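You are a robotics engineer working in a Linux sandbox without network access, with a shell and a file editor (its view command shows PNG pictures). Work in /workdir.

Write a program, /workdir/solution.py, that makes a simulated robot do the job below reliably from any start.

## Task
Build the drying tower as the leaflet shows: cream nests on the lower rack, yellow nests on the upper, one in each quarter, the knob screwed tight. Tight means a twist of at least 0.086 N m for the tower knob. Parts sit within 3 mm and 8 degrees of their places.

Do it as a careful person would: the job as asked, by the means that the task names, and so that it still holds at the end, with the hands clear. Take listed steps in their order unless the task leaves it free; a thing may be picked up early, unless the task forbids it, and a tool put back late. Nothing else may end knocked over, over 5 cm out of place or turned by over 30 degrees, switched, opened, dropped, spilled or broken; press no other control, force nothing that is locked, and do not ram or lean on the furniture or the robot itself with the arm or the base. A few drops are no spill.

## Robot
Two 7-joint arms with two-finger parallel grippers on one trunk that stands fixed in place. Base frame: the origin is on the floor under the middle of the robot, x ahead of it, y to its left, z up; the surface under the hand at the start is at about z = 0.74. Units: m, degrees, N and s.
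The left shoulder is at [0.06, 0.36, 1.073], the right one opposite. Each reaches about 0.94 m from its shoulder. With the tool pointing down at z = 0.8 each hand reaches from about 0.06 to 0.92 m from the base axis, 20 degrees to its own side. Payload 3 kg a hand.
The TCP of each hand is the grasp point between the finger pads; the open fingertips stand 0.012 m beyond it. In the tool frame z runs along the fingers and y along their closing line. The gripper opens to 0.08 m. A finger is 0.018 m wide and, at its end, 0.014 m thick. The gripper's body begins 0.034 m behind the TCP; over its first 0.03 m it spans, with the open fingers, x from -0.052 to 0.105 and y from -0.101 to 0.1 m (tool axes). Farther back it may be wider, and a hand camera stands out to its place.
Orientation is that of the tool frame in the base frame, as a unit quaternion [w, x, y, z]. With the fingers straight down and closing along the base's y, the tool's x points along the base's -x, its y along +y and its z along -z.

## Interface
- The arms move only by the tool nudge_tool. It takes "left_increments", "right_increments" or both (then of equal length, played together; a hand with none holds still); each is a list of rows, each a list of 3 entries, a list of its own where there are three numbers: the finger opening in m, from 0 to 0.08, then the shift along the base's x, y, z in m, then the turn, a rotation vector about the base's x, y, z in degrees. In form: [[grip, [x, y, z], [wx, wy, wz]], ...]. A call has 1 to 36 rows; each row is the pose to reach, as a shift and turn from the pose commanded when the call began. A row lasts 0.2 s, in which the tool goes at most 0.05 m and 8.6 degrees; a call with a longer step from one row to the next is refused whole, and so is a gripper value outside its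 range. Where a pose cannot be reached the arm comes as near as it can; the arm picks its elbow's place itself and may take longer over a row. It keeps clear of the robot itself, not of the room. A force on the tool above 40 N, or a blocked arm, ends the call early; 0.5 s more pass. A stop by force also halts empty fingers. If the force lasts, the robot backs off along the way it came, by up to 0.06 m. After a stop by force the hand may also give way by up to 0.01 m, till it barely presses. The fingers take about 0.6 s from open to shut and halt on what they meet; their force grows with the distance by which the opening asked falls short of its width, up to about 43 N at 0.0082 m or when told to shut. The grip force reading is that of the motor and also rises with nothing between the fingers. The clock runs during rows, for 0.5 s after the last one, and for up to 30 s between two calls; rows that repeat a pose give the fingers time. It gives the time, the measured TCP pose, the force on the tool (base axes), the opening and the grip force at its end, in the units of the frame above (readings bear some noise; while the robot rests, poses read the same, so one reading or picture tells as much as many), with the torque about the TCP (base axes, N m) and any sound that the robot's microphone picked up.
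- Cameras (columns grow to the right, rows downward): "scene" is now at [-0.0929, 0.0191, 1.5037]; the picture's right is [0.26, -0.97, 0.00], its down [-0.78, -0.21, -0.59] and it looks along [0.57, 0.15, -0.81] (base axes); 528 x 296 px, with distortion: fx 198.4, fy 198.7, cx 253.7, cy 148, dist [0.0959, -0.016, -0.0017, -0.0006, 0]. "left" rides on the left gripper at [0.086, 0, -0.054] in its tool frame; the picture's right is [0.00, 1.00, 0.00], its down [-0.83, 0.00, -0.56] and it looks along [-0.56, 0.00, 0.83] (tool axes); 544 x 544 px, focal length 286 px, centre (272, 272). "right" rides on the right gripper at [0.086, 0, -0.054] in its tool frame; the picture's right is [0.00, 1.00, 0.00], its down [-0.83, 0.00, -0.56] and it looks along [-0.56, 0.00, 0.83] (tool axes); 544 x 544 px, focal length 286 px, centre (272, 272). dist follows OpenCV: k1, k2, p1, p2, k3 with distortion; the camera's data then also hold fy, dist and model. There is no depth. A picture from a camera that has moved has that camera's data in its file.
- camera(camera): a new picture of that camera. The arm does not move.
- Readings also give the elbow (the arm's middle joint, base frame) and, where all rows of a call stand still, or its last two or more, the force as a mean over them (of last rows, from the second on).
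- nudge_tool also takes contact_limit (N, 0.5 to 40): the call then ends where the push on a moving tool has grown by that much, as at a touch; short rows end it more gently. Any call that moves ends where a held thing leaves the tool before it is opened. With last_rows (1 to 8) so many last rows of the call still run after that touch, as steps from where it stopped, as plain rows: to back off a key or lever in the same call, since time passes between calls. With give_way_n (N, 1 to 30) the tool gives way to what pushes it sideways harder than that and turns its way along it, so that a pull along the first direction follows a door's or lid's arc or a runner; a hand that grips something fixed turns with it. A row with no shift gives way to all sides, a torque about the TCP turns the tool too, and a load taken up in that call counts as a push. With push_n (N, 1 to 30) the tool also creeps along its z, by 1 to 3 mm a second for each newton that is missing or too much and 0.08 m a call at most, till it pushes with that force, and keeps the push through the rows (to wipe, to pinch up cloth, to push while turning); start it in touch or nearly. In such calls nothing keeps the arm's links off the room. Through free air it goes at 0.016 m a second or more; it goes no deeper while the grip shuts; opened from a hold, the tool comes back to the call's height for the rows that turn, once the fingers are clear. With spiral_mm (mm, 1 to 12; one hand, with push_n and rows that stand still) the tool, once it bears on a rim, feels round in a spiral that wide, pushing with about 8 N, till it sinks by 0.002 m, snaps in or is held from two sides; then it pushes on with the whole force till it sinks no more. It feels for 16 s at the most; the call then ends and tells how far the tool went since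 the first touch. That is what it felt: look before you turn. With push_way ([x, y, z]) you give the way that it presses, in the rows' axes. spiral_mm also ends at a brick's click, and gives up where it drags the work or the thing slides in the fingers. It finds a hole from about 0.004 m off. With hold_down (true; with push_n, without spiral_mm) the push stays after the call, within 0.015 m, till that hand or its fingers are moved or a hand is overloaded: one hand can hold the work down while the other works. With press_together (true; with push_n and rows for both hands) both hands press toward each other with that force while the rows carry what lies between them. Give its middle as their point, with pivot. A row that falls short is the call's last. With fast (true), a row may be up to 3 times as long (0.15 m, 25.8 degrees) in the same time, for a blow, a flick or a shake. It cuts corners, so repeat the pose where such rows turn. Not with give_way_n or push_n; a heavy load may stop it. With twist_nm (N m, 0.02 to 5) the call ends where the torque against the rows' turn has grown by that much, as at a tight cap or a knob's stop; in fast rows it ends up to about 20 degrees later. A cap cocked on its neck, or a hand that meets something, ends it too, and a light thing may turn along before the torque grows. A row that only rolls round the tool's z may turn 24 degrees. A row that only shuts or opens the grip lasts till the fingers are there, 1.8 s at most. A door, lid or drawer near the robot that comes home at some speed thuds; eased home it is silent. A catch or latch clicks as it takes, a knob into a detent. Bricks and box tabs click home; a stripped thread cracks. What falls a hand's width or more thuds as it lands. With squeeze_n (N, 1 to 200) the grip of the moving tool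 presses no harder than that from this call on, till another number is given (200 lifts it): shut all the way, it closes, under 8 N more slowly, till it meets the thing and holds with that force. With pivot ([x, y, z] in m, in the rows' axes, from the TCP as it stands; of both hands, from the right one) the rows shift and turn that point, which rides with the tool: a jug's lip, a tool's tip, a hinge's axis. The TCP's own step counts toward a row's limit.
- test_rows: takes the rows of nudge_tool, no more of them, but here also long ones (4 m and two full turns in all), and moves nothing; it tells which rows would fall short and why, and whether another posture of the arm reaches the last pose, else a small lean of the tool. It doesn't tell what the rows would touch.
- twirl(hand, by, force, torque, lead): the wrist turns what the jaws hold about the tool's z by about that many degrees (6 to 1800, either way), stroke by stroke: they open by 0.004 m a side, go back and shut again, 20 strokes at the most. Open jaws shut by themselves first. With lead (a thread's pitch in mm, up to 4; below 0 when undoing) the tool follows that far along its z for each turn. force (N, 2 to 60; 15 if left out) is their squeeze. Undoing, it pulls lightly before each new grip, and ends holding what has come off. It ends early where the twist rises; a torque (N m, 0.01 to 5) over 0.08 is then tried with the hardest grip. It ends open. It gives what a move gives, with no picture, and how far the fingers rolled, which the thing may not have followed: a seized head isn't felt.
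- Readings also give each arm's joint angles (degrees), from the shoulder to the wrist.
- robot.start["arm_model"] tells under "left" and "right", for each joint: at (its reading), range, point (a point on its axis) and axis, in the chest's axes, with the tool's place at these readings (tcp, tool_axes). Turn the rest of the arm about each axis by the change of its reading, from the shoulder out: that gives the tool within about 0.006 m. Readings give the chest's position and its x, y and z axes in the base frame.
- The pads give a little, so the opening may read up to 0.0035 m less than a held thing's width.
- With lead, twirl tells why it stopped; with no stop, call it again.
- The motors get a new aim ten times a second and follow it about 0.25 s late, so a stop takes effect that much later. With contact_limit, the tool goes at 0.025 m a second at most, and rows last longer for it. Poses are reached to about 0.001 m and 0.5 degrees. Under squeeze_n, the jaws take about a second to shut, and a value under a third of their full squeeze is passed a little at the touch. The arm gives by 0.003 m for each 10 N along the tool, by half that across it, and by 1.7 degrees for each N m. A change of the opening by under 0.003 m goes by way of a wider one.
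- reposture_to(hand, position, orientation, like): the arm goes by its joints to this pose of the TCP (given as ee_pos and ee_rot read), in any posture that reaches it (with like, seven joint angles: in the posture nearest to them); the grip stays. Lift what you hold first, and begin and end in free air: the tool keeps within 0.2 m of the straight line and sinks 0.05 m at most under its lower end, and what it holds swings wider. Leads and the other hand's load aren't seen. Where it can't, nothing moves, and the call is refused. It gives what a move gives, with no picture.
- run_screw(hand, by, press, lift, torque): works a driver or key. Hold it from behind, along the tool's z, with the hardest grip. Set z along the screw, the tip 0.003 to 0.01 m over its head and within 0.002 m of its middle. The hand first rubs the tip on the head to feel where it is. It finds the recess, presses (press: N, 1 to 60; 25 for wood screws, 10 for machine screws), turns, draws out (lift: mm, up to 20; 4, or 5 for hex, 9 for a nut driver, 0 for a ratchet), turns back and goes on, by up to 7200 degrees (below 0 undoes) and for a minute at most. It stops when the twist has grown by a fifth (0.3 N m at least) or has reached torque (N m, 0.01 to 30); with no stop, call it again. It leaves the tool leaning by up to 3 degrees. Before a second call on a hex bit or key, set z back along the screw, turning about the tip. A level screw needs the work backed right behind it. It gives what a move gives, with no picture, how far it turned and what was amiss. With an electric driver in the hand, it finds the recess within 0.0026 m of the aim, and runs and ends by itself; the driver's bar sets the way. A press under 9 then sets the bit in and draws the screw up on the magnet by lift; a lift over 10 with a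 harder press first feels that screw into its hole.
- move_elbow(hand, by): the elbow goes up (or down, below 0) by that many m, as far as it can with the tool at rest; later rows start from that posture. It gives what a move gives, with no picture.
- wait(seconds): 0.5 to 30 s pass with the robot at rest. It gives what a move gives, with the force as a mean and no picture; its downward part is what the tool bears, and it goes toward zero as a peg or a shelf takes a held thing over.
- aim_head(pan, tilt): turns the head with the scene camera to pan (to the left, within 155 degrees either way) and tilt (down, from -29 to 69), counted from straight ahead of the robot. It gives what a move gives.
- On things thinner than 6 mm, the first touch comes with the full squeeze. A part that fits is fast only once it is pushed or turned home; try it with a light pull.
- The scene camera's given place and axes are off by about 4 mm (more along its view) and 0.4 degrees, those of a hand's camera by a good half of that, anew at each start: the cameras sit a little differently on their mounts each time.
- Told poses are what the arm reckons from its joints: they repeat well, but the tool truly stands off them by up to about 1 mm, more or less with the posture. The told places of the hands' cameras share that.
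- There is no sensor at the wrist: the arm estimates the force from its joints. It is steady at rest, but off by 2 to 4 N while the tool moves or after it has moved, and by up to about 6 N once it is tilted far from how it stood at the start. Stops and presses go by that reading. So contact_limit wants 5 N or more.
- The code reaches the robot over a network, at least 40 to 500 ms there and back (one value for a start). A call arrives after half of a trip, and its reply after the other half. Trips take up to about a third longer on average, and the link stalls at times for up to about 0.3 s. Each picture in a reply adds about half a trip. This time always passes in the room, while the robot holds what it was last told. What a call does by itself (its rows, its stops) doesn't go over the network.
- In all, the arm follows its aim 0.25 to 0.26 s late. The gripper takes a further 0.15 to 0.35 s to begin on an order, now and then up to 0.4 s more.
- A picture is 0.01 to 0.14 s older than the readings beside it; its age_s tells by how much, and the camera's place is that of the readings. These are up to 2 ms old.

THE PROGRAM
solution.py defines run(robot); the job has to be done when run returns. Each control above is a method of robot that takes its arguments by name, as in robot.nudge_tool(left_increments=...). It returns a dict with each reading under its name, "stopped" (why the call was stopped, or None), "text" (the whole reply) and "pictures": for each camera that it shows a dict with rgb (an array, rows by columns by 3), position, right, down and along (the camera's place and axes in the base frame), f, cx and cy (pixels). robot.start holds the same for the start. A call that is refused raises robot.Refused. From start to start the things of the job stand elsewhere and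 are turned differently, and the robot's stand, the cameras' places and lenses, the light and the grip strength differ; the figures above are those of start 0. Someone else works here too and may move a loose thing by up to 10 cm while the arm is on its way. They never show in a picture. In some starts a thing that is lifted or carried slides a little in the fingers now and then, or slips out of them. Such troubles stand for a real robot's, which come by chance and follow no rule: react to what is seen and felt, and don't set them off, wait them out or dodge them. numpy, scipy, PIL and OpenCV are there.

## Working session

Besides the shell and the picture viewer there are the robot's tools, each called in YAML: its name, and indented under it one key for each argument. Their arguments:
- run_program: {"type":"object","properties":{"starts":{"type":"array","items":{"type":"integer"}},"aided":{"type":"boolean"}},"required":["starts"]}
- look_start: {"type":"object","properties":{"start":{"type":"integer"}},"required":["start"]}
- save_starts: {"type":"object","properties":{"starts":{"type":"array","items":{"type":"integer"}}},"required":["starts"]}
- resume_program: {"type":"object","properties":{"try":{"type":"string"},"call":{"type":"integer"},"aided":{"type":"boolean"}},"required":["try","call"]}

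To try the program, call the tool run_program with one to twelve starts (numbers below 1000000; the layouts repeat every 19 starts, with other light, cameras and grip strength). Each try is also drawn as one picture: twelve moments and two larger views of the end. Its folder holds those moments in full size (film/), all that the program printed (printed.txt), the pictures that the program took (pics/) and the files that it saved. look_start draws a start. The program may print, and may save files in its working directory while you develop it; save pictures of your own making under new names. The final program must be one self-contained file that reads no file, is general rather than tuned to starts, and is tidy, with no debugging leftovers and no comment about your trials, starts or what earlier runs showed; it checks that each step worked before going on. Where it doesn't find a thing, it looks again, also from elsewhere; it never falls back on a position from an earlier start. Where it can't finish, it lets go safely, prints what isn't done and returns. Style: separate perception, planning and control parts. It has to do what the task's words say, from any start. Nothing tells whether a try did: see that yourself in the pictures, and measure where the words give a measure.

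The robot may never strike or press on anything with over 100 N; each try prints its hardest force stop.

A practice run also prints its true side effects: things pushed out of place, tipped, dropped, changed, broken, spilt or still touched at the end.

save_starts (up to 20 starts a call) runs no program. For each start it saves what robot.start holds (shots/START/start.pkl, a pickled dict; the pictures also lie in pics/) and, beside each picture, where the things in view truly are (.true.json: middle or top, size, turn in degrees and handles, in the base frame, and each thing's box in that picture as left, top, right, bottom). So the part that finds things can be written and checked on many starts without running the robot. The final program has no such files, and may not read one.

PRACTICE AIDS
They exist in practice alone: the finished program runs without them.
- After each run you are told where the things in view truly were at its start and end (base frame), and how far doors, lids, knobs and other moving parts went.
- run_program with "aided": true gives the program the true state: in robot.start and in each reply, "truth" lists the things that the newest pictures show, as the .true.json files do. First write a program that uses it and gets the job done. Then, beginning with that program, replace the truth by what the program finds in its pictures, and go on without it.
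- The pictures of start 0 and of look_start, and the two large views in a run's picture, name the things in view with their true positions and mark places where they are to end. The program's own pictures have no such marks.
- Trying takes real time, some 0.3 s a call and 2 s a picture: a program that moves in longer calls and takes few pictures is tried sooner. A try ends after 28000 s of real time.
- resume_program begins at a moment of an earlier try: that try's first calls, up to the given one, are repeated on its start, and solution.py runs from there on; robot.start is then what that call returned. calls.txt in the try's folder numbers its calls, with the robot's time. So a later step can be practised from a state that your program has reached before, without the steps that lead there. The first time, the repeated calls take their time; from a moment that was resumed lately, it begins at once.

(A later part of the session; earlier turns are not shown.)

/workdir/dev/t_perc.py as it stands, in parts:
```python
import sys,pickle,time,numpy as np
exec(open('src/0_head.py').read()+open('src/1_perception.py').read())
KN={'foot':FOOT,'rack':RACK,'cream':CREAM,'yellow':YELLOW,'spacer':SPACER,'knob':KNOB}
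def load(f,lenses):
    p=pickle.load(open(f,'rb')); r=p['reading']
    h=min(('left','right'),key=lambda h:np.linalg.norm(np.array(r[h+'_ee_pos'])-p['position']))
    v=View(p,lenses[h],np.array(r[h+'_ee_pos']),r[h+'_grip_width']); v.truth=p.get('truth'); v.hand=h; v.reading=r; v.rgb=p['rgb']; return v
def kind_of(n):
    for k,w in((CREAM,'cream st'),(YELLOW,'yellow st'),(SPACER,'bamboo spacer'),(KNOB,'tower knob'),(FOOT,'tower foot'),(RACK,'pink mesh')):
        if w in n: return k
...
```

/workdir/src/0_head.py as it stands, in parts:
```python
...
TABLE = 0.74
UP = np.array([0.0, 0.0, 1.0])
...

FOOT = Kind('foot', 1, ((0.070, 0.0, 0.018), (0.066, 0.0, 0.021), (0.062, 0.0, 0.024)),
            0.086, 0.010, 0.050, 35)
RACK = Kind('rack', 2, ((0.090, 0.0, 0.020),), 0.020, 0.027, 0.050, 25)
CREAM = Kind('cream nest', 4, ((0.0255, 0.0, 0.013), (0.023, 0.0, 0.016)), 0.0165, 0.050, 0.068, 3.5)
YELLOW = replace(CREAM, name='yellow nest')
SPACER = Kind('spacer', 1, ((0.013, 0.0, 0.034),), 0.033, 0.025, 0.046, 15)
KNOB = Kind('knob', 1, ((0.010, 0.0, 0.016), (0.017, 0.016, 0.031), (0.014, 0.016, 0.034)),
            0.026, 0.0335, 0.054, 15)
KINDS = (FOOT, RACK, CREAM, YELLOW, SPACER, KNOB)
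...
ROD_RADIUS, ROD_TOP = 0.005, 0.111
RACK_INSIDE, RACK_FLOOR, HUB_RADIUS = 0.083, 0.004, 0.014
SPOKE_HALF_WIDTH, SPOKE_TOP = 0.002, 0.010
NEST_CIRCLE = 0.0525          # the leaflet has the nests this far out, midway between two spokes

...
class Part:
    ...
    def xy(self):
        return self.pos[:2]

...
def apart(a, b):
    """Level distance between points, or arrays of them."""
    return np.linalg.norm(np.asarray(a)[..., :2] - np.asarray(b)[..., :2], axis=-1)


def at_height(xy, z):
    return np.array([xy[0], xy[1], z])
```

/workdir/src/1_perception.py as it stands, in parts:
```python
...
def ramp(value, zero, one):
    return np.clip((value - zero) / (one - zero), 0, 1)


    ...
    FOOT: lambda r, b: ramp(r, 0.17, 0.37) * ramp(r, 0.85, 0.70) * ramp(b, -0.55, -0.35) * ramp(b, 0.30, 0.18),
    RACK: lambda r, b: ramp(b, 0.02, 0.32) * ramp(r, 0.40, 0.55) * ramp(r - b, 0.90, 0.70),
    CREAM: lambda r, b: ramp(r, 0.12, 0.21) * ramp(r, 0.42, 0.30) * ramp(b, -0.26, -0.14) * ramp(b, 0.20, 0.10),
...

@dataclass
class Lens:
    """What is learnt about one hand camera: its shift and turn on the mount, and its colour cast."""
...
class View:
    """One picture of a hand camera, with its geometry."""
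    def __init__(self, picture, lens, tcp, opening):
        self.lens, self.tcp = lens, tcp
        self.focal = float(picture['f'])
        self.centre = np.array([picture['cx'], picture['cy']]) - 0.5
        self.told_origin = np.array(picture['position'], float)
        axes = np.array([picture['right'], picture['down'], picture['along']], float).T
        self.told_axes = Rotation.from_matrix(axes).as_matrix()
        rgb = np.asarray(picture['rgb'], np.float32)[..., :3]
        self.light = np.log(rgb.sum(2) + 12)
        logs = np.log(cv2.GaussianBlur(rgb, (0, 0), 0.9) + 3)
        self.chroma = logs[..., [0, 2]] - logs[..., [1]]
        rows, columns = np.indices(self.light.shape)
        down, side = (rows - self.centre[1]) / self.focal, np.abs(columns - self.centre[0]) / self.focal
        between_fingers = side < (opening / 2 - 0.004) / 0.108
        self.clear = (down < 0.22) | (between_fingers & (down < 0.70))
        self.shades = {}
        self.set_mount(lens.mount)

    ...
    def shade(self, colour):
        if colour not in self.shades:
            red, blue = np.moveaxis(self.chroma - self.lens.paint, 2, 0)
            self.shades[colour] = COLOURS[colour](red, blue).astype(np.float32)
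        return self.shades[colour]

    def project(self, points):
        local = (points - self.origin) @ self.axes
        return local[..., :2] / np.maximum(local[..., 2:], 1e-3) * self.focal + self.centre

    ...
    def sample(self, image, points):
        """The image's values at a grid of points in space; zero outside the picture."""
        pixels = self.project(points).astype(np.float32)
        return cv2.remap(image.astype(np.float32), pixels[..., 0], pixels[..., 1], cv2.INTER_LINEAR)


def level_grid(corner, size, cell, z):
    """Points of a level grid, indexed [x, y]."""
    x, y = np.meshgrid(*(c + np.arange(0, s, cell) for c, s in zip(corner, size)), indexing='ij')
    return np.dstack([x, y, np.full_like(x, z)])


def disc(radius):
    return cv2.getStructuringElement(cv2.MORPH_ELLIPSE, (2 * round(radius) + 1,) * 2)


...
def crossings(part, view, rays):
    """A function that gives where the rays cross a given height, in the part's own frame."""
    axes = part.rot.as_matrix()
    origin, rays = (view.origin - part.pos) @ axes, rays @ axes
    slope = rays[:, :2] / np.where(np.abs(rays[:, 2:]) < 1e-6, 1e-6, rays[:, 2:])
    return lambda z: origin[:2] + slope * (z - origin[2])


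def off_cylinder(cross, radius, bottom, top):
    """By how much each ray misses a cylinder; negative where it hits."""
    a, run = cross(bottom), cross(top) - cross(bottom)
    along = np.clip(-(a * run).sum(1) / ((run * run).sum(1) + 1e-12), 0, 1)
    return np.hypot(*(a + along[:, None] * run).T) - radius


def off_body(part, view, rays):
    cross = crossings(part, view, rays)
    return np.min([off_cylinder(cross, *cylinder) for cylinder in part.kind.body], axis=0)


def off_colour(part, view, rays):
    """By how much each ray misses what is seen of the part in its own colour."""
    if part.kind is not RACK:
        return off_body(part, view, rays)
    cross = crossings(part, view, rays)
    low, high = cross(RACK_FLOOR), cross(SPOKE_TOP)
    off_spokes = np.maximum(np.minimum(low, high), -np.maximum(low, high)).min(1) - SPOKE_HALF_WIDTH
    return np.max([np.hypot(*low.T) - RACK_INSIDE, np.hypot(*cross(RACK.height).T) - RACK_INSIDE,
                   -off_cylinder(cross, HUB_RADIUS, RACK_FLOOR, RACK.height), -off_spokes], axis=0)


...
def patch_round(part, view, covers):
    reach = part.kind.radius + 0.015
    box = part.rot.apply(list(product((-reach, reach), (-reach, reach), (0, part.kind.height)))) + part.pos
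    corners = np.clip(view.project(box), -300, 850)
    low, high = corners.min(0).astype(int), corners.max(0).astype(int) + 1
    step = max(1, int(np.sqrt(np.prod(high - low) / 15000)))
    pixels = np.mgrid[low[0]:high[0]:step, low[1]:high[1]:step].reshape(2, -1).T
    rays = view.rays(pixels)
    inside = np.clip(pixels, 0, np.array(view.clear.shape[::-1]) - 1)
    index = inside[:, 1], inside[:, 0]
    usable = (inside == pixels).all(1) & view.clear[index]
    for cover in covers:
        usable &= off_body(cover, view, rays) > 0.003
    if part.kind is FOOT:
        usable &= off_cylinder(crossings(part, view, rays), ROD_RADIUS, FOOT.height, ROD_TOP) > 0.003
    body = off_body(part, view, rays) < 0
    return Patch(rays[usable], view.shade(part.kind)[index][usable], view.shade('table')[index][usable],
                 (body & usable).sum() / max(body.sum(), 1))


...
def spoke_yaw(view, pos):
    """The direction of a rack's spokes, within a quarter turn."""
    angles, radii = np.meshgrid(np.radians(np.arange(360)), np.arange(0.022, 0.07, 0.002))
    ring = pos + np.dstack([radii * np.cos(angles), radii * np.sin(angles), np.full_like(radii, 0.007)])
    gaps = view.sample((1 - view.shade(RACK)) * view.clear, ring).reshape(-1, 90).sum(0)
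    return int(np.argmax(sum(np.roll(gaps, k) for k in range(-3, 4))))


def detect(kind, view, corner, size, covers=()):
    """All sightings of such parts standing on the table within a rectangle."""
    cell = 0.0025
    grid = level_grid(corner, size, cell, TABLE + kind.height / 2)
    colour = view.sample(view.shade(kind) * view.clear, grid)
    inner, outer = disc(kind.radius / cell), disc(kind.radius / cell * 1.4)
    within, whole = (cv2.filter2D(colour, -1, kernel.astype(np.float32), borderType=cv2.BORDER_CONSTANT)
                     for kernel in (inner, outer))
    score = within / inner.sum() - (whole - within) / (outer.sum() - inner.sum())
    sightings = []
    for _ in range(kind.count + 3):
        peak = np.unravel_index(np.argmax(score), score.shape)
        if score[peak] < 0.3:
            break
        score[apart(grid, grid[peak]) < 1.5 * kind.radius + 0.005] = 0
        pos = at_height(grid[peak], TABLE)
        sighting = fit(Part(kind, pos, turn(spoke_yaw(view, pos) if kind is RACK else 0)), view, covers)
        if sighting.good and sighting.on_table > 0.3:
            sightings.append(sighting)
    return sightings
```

View /tmp/m1.png

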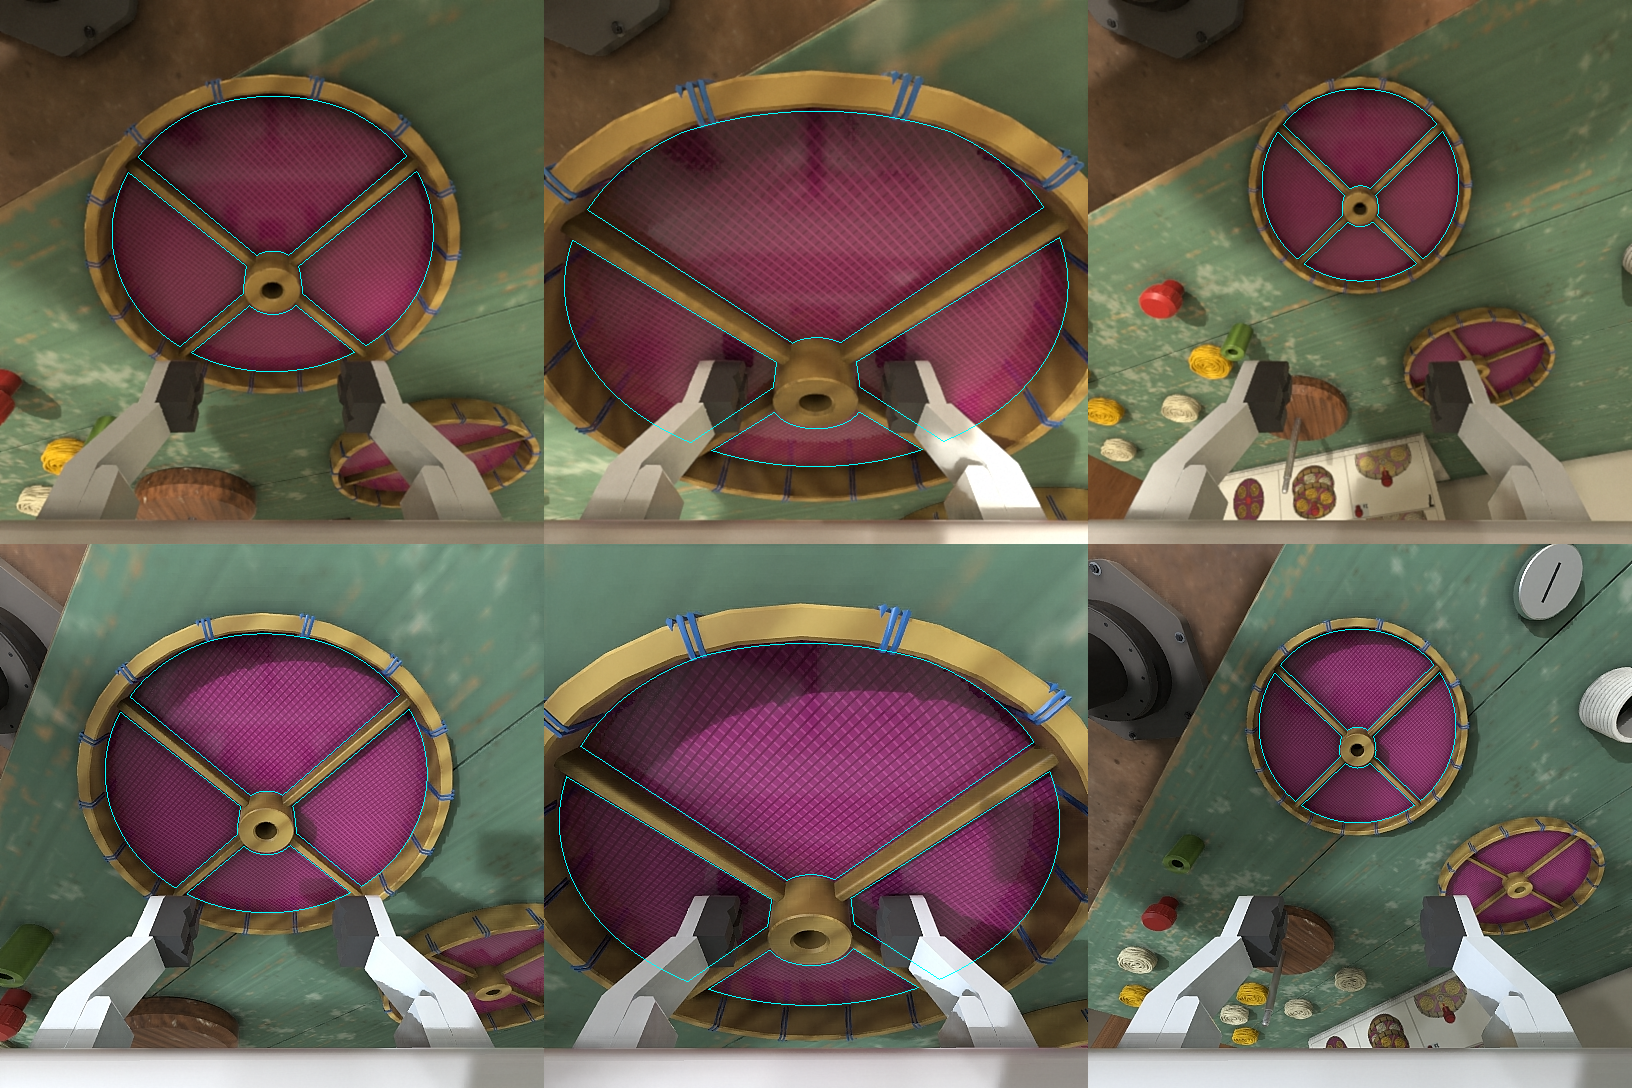

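```bash
cd /workdir; python3 - <<'E'
import re
s=open('src/0_head.py').read()
s=s.replace("((0.070, 0.0, 0.018), (0.066, 0.0, 0.021), (0.062, 0.0, 0.024)),\n            0.086","((0.070, 0.0025, 0.016), (0.062, 0.0, 0.024)), 0.086")
s=s.replace("((0.0255, 0.0, 0.013), (0.023, 0.0, 0.016))","((0.0255, 0.004, 0.0135), (0.023, 0.0, 0.016))")
s=s.replace("((0.013, 0.0, 0.034),)","((0.0128, 0.0, 0.034),)")
s=s.replace("((0.010, 0.0, 0.016), (0.017, 0.016, 0.031), (0.014, 0.016, 0.034))","((0.0103, 0.0, 0.017), (0.017, 0.017, 0.0295), (0.0126, 0.017, 0.034))")
s=s.replace("0.083, 0.004, 0.014","0.0844, 0.0045, 0.0145").replace("0.002, 0.010\n","0.0025, 0.0105\n")
open('src/0_head.py','w').write(s)
E
python3 dev/t_perc.py | grep -v miss | cut -c1-130
cat > dev/t_shade.py <<'E'
exec(open('dev/t_perc.py').read().split("if __name__")[0])
COL={FOOT:(40,90,170),RACK:(255,0,255),CREAM:(255,255,255),YELLOW:(0,255,255),SPACER:(0,255,0),KNOB:(0,0,255),'table':(60,70,0)}
def shades(v): return sum(v.shade(k)[...,None]*np.array(c) for k,c in COL.items()).clip(0,255).astype(np.uint8)
if __name__=='__main__':
    ims=[]
    for f in sys.argv[1:]:
        p=pickle.load(open(f,'rb')); v=View(p,Lens(paint=np.array([-.15,-.285])),np.zeros(3),.05)
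        ims.append(np.vstack([p['rgb'][...,::-1],shades(v)]))
    cv2.imwrite('/tmp/m1.png',cv2.resize(np.hstack(ims),None,fx=.7,fy=.7,interpolation=cv2.INTER_AREA))
E
python3 dev/t_shade.py runs/004_start0/{cream2_over,spacer_over,rack1_over,rack1_done}.pkl runs/005_start0/over.pkl
```

```text
    foot l hover [ 0.6 -0.2] m0.97 s0.93
    rack l hover [ 0.2 -0.6] m0.99 s0.93 y0.1 | down [ 0.5 -0.7] m0.93 s0.64 y0.2 | after [-0.8 -0.2] m0.99 s1.00 y0.2
    cream r hover [-0.3 -0.7] m0.98 s1.00 | down [-0.4 -0.8] m0.97 s0.98 | after [ 0.5 -0.8] m0.98 s1.00
    yellow r hover [ 0.7 -0.2] m0.99 s1.00 | down [1.3 0.4] m0.98 s0.98 | after [-0.4 -0. ] m0.99 s1.00
    spacer l hover [-0.   0.2] m0.98 s1.00 | down [-0.1  0.3] m0.99 s1.00 | after [ 0.7 -0.2] m0.98 s1.00
    knob l hover [-0.3 -0. ] m0.99 s1.00 | down [-0.1 -0.3] m0.97 s1.00 | after [0.3 0.3] m0.97 s1.00
    foot l hover [0.2 1. ] m1.00 s0.92
    rack l hover [-0.9 -0.2] m1.00 s0.94 y0.3 | down [-0.5 -0.4] m0.99 s0.67 y0.5 | after [-1.  -0.4] m1.00 s1.00 y0.2
    cream r hover [-0.6 -0.2] m0.95 s1.00 | down [-0.4  0.1] m0.93 s1.00 | after [-0.7  0.7] m0.96 s1.00
    yellow r hover [-1.  -1.7] m0.99 s1.00
    spacer l hover [-0.7  0.6] m0.98 s1.00 | down [-0.5  0.8] m0.98 s1.00 | after [-1.4 -0.1] m0.97 s1.00
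    knob l hover [0.9 0.1] m0.96 s1.00 | down [1.2 0.1] m0.91 s1.00 | after [-0.3  0.4] m0.98 s1.00
    foot l hover [ 0.6 -0.2] m0.99 s0.93
    rack l hover [ 0.6 -0.5] m0.99 s0.94 y-0.1 | down [ 0.7 -0.3] m0.97 s0.67 y-0.0 | after [ 0.5 -0.4] m0.98 s1.00 y0.1
    cream l hover [ 1.7 -0.3] m0.93 s1.00 | down [2.1 0. ] m0.90 s1.00 | after [ 1.4 -1.1] m0.88 s1.00
    yellow r hover [-0.8  1.2] m1.00 s1.00 | down [-0.7  1.2] m0.96 s1.00 | after [-1.8  0.8] m0.98 s1.00
    spacer r hover [-0.3 -1.5] m0.99 s1.00 | down [-0.3 -1.4] m1.00 s1.00 | after [-0.8 -0.9] m0.98 s1.00
    knob r hover [-1.3 -0.5] m0.97 s1.00 | down [-1.2 -0.5] m0.99 s1.00 | after [-1.7 -1.1] m0.96 s1.00
    foot l hover [ 0.1 -0.4] m0.99 s0.93
    rack l hover [-0.3 -0.7] m0.99 s0.94 y-0.1 | down [-0.3 -0.7] m0.96 s0.64 y0.3 | after [-1.  -0.6] m0.99 s1.00 y-0.1
    cream r hover [-1.2  0.8] m0.93 s1.00 | down [-0.8  1. ] m0.92 s1.00 | after [-1.5  0.5] m0.93 s1.00
    yellow r hover [-1.   0.7] m0.98 s1.00 | down [-0.8  0.3] m0.97 s1.00 | after [-1.2  1.7] m0.97 s1.00
    spacer l hover [-0.1  0.1] m0.98 s1.00 | down [-0.1  0.7] m0.99 s1.00 | after [-0.8  0. ] m0.98 s1.00
    knob l hover [-0.2  0.3] m1.00 s1.00 | down [-0.4  0.6] m0.99 s1.00 | after [-0.5  0. ] m0.98 s1.00
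    foot l hover [ 0.2 -0.1] m0.99 s0.93
    rack l hover [ 0.  -0.1] m0.99 s0.95 y-0.1 | down [ 0.1 -0.2] m0.98 s0.66 y-0.1 | after [-0.2  0.3] m0.99 s1.00 y0.1
    cream r hover [ 0.3 -0.3] m0.82 s1.00 | down [0.9 0.3] m0.91 s0.99 | after [ 0.3 -1. ] m0.83 s1.00
    yellow r hover [ 0.9 -0.6] m1.00 s1.00 | down [ 1.4 -0.4] m0.98 s1.00 | after [-0.  -0.5] m0.98 s1.00
    spacer r hover [-0.1 -0.3] m0.96 s1.00 | down [ 0.5 -0.4] m0.88 s1.00 | after [-1.  -1.1] m0.94 s1.00
    knob r hover [-0.4 -1.2] m0.93 s1.00 | down [ 0.2 -1.1] m0.89 s1.00 | after [-0.3 -0.6] m0.98 s1.00
    foot l hover [ 0.5 -1. ] m0.99 s0.93
    rack l hover [ 0.7 -0.3] m0.99 s0.60 y0.0
    cream r hover [ 0.3 -0.2] m0.98 s1.00
    yellow r hover [0.  0.1] m0.99 s1.00 | down [0. 0.] m0.98 s1.00 | after [-0.4  0.8] m0.98 s1.00
    spacer r 
    knob l hover [ 0.8 -0.2] m0.99 s1.00 | down [ 1.3 -0.4] m0.91 s1.00 | after [-0.1  0.6] m1.00 s1.00
```

View /tmp/m1.png

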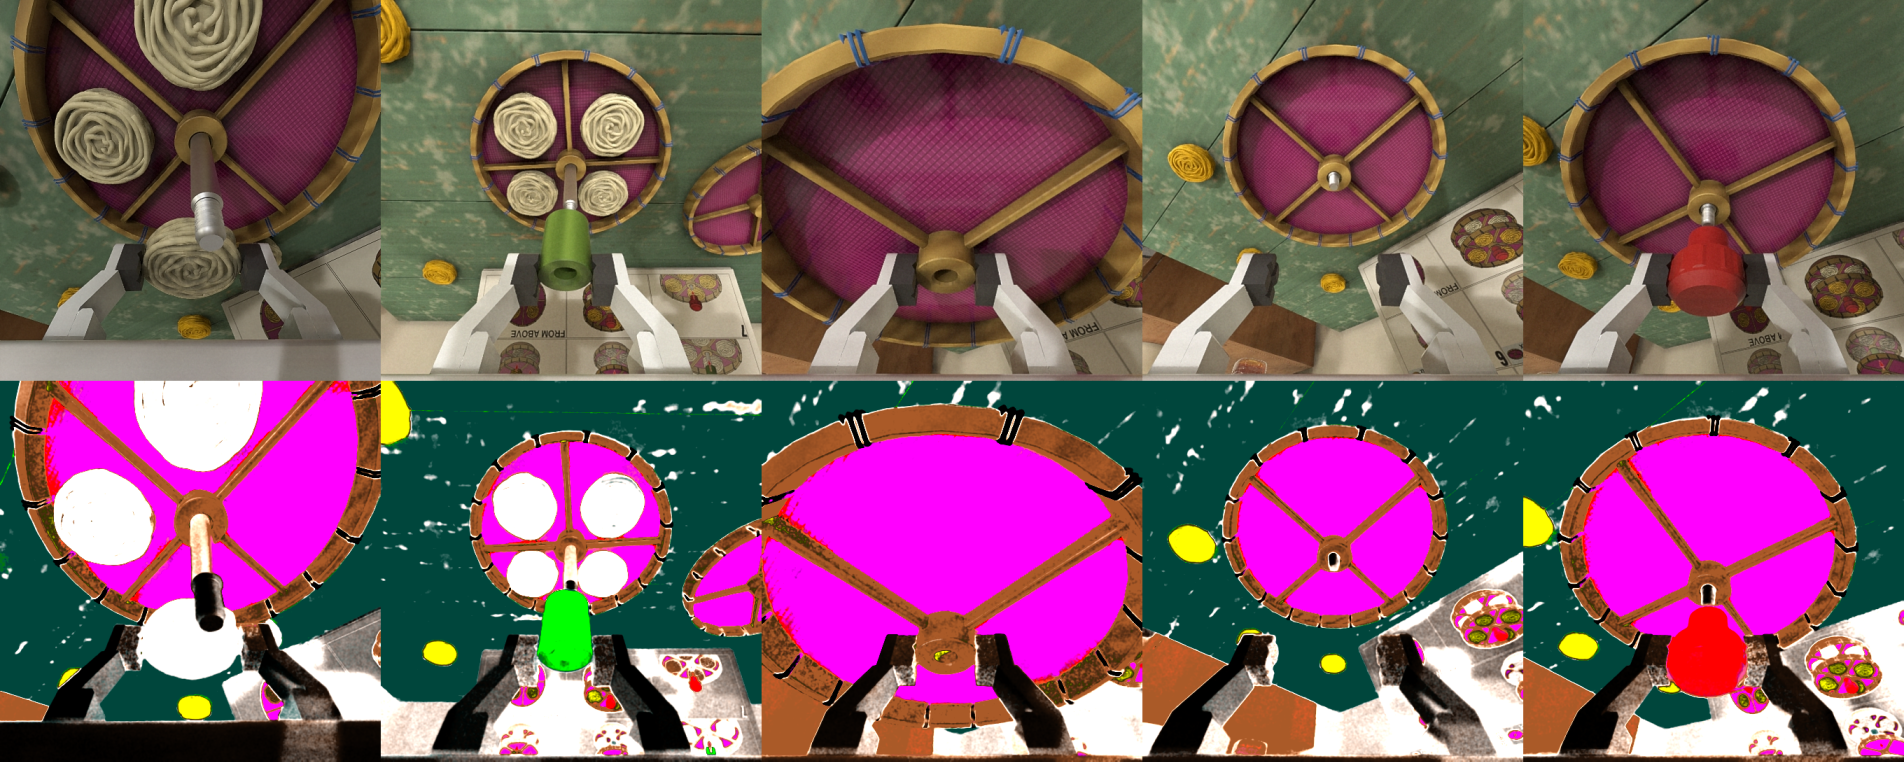

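```bash
cd /workdir; tail -8 runs/005_start0/calls.txt | cut -c1-200; cat > solution.py <<'E'
import numpy as np
def run(robot):
    r = robot.start
    h = 'left' if r['left_ee_pos'][2] < r['right_ee_pos'][2] else 'right'
    def show(n, r):
        T = robot.camera(camera='scene')['truth']
        print(n, r['time_s'], r['stopped'], r[h + '_ee_pos'][2], {k: v for k, v in r.items() if not k.startswith(('left', 'right', 'chest', 'head', 'time', 'text', 'pict', 'truth', 'stopped', 'arm_m'))},
              [(t['name'][-4:], t['centre'][2], t['yaw']) for t in T if t['name'][-4:] in ('foot', 'rack', 'knob')])
    show('start', r)
    for q in (.05, .09, .12, .15, .2, .3, .5):
        r = robot.twirl(hand=h, by=400 if q < .1 else 90, force=15, torque=q, lead=1.25)
        show(q, r)
    print(r['text'])
E
```

```text
121 185.1 s camera
122 254.5 s twirl
123 254.6 s camera
124 322.8 s twirl
125 322.8 s camera
126 372.3 s twirl
127 372.4 s camera
128 373.4 s nudge_tool
```

resume_program:
  try: "005_start0"
  call: 125
  aided: true

```text
start 0: the program ran to its end; ended at 461 s after 15 calls; force stops 0; side effects: none; picture: runs/008_start0/film.png
truly, at the start (base frame, m): tower foot middle [0.574, 0.09, 0.796], turned -101.0 degrees; pink mesh rack middle [0.408, 0.353, 0.75], turned -90.0 degrees; cream steamed nest middle [0.369, -0.069, 0.748], turned 12.0 degrees; cream steamed nest middle [0.559, -0.09, 0.748], turned 50.0 degrees; cream steamed nest middle [0.437, 0.047, 0.748], turned -3.0 degrees; cream steamed nest middle [0.722, 0.038, 0.748], turned -102.0 degrees; pink mesh rack middle [0.642, 0.33, 0.75], turned -68.0 degrees; yellow steamed nest middle [0.471, -0.063, 0.748], turned -176.0 degrees; yellow steamed nest middle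 [0.371, -0.237, 0.748], turned 54.0 degrees; yellow steamed nest middle [0.636, -0.181, 0.748], turned -101.0 degrees; yellow steamed nest middle [0.795, -0.126, 0.748], turned 15.0 degrees; bamboo spacer middle [0.485, 0.209, 0.757], turned 74.0 degrees; tower knob middle [0.335, 0.094, 0.757], turned -47.0 degrees; sunflower oil bottle middle [0.858, -0.5, 0.936], turned -80.0 degrees; lid middle [0.638, -0.6, 0.888], turned -90.0 degrees; sample tin middle [0.638, -0.6, 0.84], turned -90.0 degrees
truly, at the end (base frame, m): pink mesh rack middle [0.574, 0.091, 0.774], turned 103.0 degrees; cream steamed nest middle [0.534, 0.125, 0.776], turned 52.0 degrees; cream steamed nest middle [0.547, 0.053, 0.776], turned 43.0 degrees; pink mesh rack middle [0.574, 0.091, 0.828], turned 100.0 degrees; yellow steamed nest middle [0.471, -0.063, 0.748], turned -176.0 degrees; yellow steamed nest middle [0.371, -0.237, 0.748], turned 54.0 degrees; yellow steamed nest middle [0.636, -0.181, 0.748], turned -101.0 degrees; tower knob middle [0.574, 0.092, 0.855], turned -85.0 degrees; leaflet middle [0.885, 0.156, 0.873], turned -89.0 degrees
start 322.8 None 0.8707 {'taken': ''} [('rack', 0.774, -88.0), ('rack', 0.828, -92.0), ('knob', 0.856, 102.0)]
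0.05 362.9 the twist at the wrist rose to the torque asked for 0.871 {'fingers rolled': 311.0, 'strokes': 4} [('rack', 0.774, -90.0), ('rack', 0.828, -93.0), ('knob', 0.855, 101.0)]
0.09 377.2 the twist at the wrist rose to the torque asked for 0.8711 {'fingers rolled': 2.0, 'strokes': 2} [('rack', 0.774, -90.0), ('rack', 0.828, -93.0), ('knob', 0.855, 95.0)]
0.12 391.6 the twist at the wrist rose to the torque asked for 0.8712 {'fingers rolled': 2.0, 'strokes': 2} [('rack', 0.774, -90.0), ('rack', 0.828, -93.0), ('knob', 0.855, 91.0)]
0.15 405.9 the twist at the wrist rose to the torque asked for 0.8712 {'fingers rolled': 2.0, 'strokes': 2} [('rack', 0.774, -90.0), ('rack', 0.828, -93.0), ('knob', 0.855, 88.0)]
0.2 420.3 the twist at the wrist rose to the torque asked for 0.8712 {'fingers rolled': 2.0, 'strokes': 2} [('rack', 0.774, -94.0), ('rack', 0.828, -98.0), ('knob', 0.855, 81.0)]
0.3 436.6 None 0.8714 {'fingers rolled': 90.0, 'strokes': 2} [('rack', 0.774, -172.0), ('rack', 0.828, -176.0), ('knob', 0.855, 0.0)]
0.5 461.1 None 0.8719 {'fingers rolled': 90.0, 'strokes': 2} [('rack', 0.774, 103.0), ('rack', 0.828, 100.0), ('knob', 0.855, -85.0)]
time_s: 461.1
left_ee_pos: [0.5748, 0.092, 0.8719]
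left_ee_rot: [-0.002, 0.968, -0.251, -0.006]
left_force: [-0.2, -0.2, 0.0]
left_mean force: [-0.09, 0.01, 0.18]
left_moment: [-0.07, 0.02, -0.07]
left_grip_width: 0.0513
left_finger_force: 0.1
left_joint angles: [-16.1, 30.9, 44.7, 118.8, -31.8, 43.5, -160.4]
left_elbow: [0.2812, 0.363, 1.314]
right_ee_pos: [0.5135, -0.0177, 0.9537]
right_ee_rot: [0.233, -0.481, 0.835, 0.132]
right_force: [-2.0, 0.5, 0.7]
right_mean force: [-2.07, 0.58, 0.9]
right_moment: [-0.02, -0.18, -0.15]
right_grip_width: 0.0576
right_finger_force: 0.1
right_joint angles: [23.1, 7.4, 17.5, 137.0, 50.6, 10.1, -68.1]
right_elbow: [0.159, -0.2909, 1.376]
chest position: [0.0002, 0.0002, 1.0728]
chest axes: [[1.0, 0.0, 0.0], [0.0, 1.0, 0.0], [0.0, 0.0, 1.0]]
head pan, tilt: [15.0, 54.2]
fingers rolled: 90.0
strokes: 2
```

```bash
cd /workdir; python3 - <<'E'
s=open('src/1_perception.py').read()
s=s.replace("RACK: lambda r, b: ramp(b, 0.02, 0.32) * ramp(r, 0.40, 0.55) * ramp(r - b, 0.90, 0.70),","RACK: lambda r, b: ramp(r + b, 0.50, 1.00) * ramp(r, 0.40, 0.55) * ramp(r - b, 1.10, 0.90),")
s=s.replace("""        self.chroma = logs[..., [0, 2]] - logs[..., [1]]
""","""        self.chroma = logs[..., [0, 2]] - logs[..., [1]]
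        self.chroma[rgb[..., 0] >= 250] = (0.08, -0.22)      # overexposed: of all parts only cream gets so bright
""".replace("[rgb[..., 0] >= 250]","[rgb[..., :2].min(2) >= 245]"))
s=s.replace("""    if part.kind is FOOT:
        usable &= off_cylinder(crossings(part, view, rays), ROD_RADIUS, FOOT.height, ROD_TOP) > 0.003
    body = off_body(part, view, rays) < 0
""","""    if part.kind in (FOOT, RACK):
        usable &= off_rod(part, view, rays) > 0.003
    body = off_body(part, view, rays) < 0
    seen = (body & usable).sum() / max(body.sum(), 1)
    if part.kind is RACK:
        usable &= ~view.small_parts()[index]
""").replace("""view.shade('table')[index][usable],
                 (body & usable).sum() / max(body.sum(), 1))""","view.shade('table')[index][usable], seen)")
s=s.replace("""def off_colour(""","""def off_rod(part, view, rays):
    \"\"\"By how much each ray misses the rod, where it stands out of this foot or rack.\"\"\"
    top = max(part.kind.height, TABLE + ROD_TOP - part.pos[2])
    return off_cylinder(crossings(part, view, rays), ROD_RADIUS, part.kind.height, top)


def off_colour(""")
s=s.replace("""    def project(self, points):""","""    def small_parts(self):
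        \"\"\"Where nests, spacer or knob are, any of which may hide a rack.\"\"\"
        if 'small' not in self.shades:
            blobs = (sum(self.shade(kind) for kind in (CREAM, YELLOW, SPACER, KNOB)) > 0.6).astype(np.uint8)
            self.shades['small'] = cv2.dilate(cv2.morphologyEx(blobs, cv2.MORPH_OPEN, disc(5)), disc(2)) > 0
        return self.shades['small']

    def project(self, points):""")
s=s.replace("""    gaps = view.sample((1 - view.shade(RACK)) * view.clear, ring).reshape(-1, 90).sum(0)
    return int(np.argmax(sum(np.roll(gaps, k) for k in range(-3, 4))))""","""    wood = view.sample((1 - view.shade(RACK)) * view.clear * ~view.small_parts(), ring).reshape(-1, 90).sum(0)
    return int(np.argmax(sum(np.roll(wood, k) for k in range(-3, 4))))""")
s=s.replace('''def detect(kind, view, corner, size, covers=()):
    """All sightings of such parts standing on the table within a rectangle."""
    cell = 0.0025
    grid = level_grid(corner, size, cell, TABLE + kind.height / 2)''','''def detect(kind, view, base=TABLE, covers=()):
    """All sightings of such parts that stand at the height base."""
    cell = 0.0025
    grid = level_grid(AREA_CORNER, AREA_SIZE, cell, base + kind.height / 2)''').replace("at_height(grid[peak], TABLE)","at_height(grid[peak], base)").replace("if sighting.good and sighting.on_table > 0.3:","if sighting.good:")
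s=s.replace("@dataclass\nclass Lens:","AREA_CORNER, AREA_SIZE = np.array([0.15, -0.65]), np.array([0.95, 1.45])      # where the hands can work\n\n\n@dataclass\nclass Lens:").replace("}\n\n\nAREA_CORNER","}\n\nAREA_CORNER")
s+='''def find_loose(views, wanted, tower):
    """The best supported parts on the table, as many of each kind as wanted."""
    sightings = [sighting for kind, count in wanted.items() if count for view in views
                 for sighting in detect(kind, view, covers=tower) if sighting.on_table > 0.3]
    found = []
    for sighting in sorted(sightings, key=lambda s: 0.3 * s.distance - s.match - 0.3 * s.seen):
        part = sighting.part
        if (sum(other.kind is part.kind for other in found) < wanted[part.kind] and
                all(apart(part.pos, other.pos) > part.kind.radius + min(other.kind.radius, 0.07) - 0.015
                    for other in found + tower)):
            found.append(part)
    return found


# ---- Everything else on and round the table ----

def accounted_for(view, parts):
    """The pixels that show the table top or one of these parts."""
    pixels = np.indices(view.clear.shape)[::-1, ::2, ::2].reshape(2, -1).T
    rays = view.rays(pixels)
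    known = np.zeros(len(rays), bool)
    for part in parts:
        known |= off_body(part, view, rays) < 0.006
        if part.kind is FOOT:
            known |= off_rod(part, view, rays) < 0.006
    size = view.clear.shape[::-1]
    known = cv2.resize(known.reshape(size[1] // 2, -1).astype(np.uint8), size, interpolation=cv2.INTER_NEAREST)
    return ((known > 0) | (view.shade('table') > 0.5)) & view.clear


class Room:
    """Free space, in level slices: what a camera has seen the table through, and all above that."""
    CELL, STEP, LEVELS = 0.005, 0.02, 15

    def __init__(self, views, parts):
        masks = [accounted_for(view, parts) for view in views]
        self.grid = level_grid(AREA_CORNER, AREA_SIZE, self.CELL, TABLE)
        free = np.zeros(self.grid.shape[:2], np.uint8)
        self.slices = []
        for level in range(self.LEVELS):
            for view, mask in zip(views, masks):
                free |= view.sample(mask, self.grid + UP * level * self.STEP) > 0.5
            free = cv2.morphologyEx(free, cv2.MORPH_CLOSE, disc(2))
            if level == 0:
                top = cv2.morphologyEx(free, cv2.MORPH_OPEN, disc(4))
                self.bare = self.depth(top)
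                free = top | self.before_table(top)
            self.slices.append(self.depth(free))
        self.slices = np.array(self.slices + [np.ones(free.shape)])

    @staticmethod
    def before_table(top):
        """The cells between the robot and the table's near edge."""
        edge = np.median(top.argmax(0)[top.any(0)]) if top.any() else 0
        return (np.arange(len(top)) < edge + 3)[:, None]

    def depth(self, inside):
        """How far each cell is inside a region; negative outside."""
        inner, outer = (cv2.distanceTransform(mask, cv2.DIST_L2, 5) for mask in (inside, 1 - inside))
        return np.where(inside, inner - 0.5, 0.5 - outer) * self.CELL

    def cell(self, points):
        index = np.rint((points[..., :2] - AREA_CORNER) / self.CELL).astype(int)
        return tuple(np.moveaxis(np.clip(index, 0, np.array(self.bare.shape) - 1), -1, 0))

    def gap(self, points):
        level = np.clip((points[..., 2] - TABLE) // self.STEP, 0, self.LEVELS).astype(int)
        return self.slices[(level, *self.cell(points))]

    def strangers(self, view, parts, xy, reach):
        """Whether the picture shows an unknown thing near a place, where the table was bare."""
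        grid = level_grid(xy - reach, (2 * reach, 2 * reach), 0.002, TABLE)
        unknown = view.sample(view.clear & ~accounted_for(view, parts), grid) > 0.5
        unknown &= (self.bare[self.cell(grid)] > 0.015) & (apart(grid, xy) < reach)
        return cv2.erode(unknown.astype(np.uint8), disc(5), borderValue=0).any()


'''
open('src/1_perception.py','w').write(s)
E
cat > dev/t_survey.py <<'E'
exec(open('dev/t_perc.py').read().split("if __name__")[0])
cal=pickle.load(open('dev/cal007.pkl','rb'));ims=[]
for s in cal:
    L={h:Lens(*cal[s][h]) for h in cal[s]}
    V=[load(f'runs/007_start{s}/s{h}{k}.pkl',L) for h in 'LR' for k in (0,1,3,5)]
    T={(t['name'],tuple(t['centre'])):t for v in V for t in v.truth}.values()
    t=time.time(); P=find_loose(V,{k:k.count for k in KINDS},[]); t1=time.time()-t
    e=[min((apart(p.pos,t['centre']) for t in T if kind_of(t['name']) is p.kind),default=1) for p in P]
    lo={};hi={}
    for k in KINDS:
        for v in V:
            for g in detect(k,v):
                true=any(kind_of(t['name']) is k and apart(g.part.pos,t['centre'])<.01 for t in T)
                if not true: print('   false',k.name,g.part.xy.round(3),'m%.2f s%.2f t%.2f'%(g.match,g.seen,g.on_table))
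                else: lo.setdefault(k.name,[]).append(round(float(g.match),2))
    t=time.time(); R=Room(V,P); print(s,len(P),np.round(np.array(e)*1000,1),'%.1fs %.1fs'%(t1,time.time()-t),{k:(min(x),max(x)) for k,x in lo.items()})
    H=(R.slices[:-1]<0).sum(0); im=cv2.applyColorMap((H*17).astype(np.uint8),cv2.COLORMAP_JET); im[R.bare>0]=(80,120,80)
    im=cv2.resize(im,None,fx=2,fy=2,interpolation=0)
    for p in P: cv2.circle(im,tuple(((p.xy-AREA_CORNER)/.0025).astype(int)[::-1].tolist()),int(p.kind.radius/.0025),(255,255,255),1)
    ims.append(im[::-1,::-1])
cv2.imwrite('/tmp/m1.png',np.vstack([np.hstack(ims[i:i+3]) for i in (0,3)]))
E
python3 dev/t_survey.py
```

```text
5 13 [1.  0.7 1.4 1.5 0.1 0.4 1.1 1.2 0.4 0.8 1.8 0.8 0.3] 6.0s 0.9s {'foot': (0.98, 1.0), 'rack': (0.97, 0.99), 'cream nest': (0.85, 0.99), 'yellow nest': (0.84, 1.0), 'spacer': (0.97, 0.99), 'knob': (0.94, 1.0)}
10 13 [2.3 0.9 0.5 0.7 0.7 1.4 1.4 2.  1.5 1.3 1.4 1.5 0.8] 6.0s 0.9s {'foot': (0.98, 1.0), 'rack': (0.9, 0.99), 'cream nest': (0.92, 1.0), 'yellow nest': (0.89, 1.0), 'spacer': (0.96, 1.0), 'knob': (0.97, 1.0)}
   false cream nest [0.63  0.777] m0.75 s0.86 t0.99
15 13 [1.3 1.5 2.2 1.7 1.9 1.2 1.9 1.8 1.7 0.9 1.3 1.9 1.5] 6.0s 0.9s {'foot': (0.99, 1.0), 'rack': (0.96, 1.0), 'cream nest': (0.86, 0.99), 'yellow nest': (0.88, 1.0), 'spacer': (0.98, 0.98), 'knob': (0.97, 1.0)}
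   false cream nest [ 0.442 -0.657] m0.84 s0.76 t0.00
23 13 [1.8 1.7 1.3 0.7 2.  0.7 1.5 1.4 1.1 1.4 0.8 2.2 3. ] 5.8s 0.9s {'foot': (0.98, 1.0), 'rack': (0.97, 0.99), 'cream nest': (0.93, 0.99), 'yellow nest': (0.87, 1.0), 'spacer': (0.98, 1.0), 'knob': (0.78, 0.98)}
27 13 [0.7 0.3 1.1 1.2 1.4 0.9 0.8 1.1 0.7 0.8 0.8 0.4 1.3] 5.5s 0.9s {'foot': (0.98, 1.0), 'rack': (0.96, 1.0), 'cream nest': (0.73, 0.97), 'yellow nest': (0.8, 1.0), 'spacer': (0.93, 0.99), 'knob': (0.98, 1.0)}
33 13 [1.1 0.4 0.1 0.3 0.9 0.9 0.1 1.3 1.4 1.8 1.6 1.2 2.1] 5.7s 1.0s {'foot': (0.98, 0.99), 'rack': (0.94, 0.99), 'cream nest': (0.96, 0.99), 'yellow nest': (0.88, 1.0), 'spacer': (0.97, 1.0), 'knob': (0.99, 1.0)}
```

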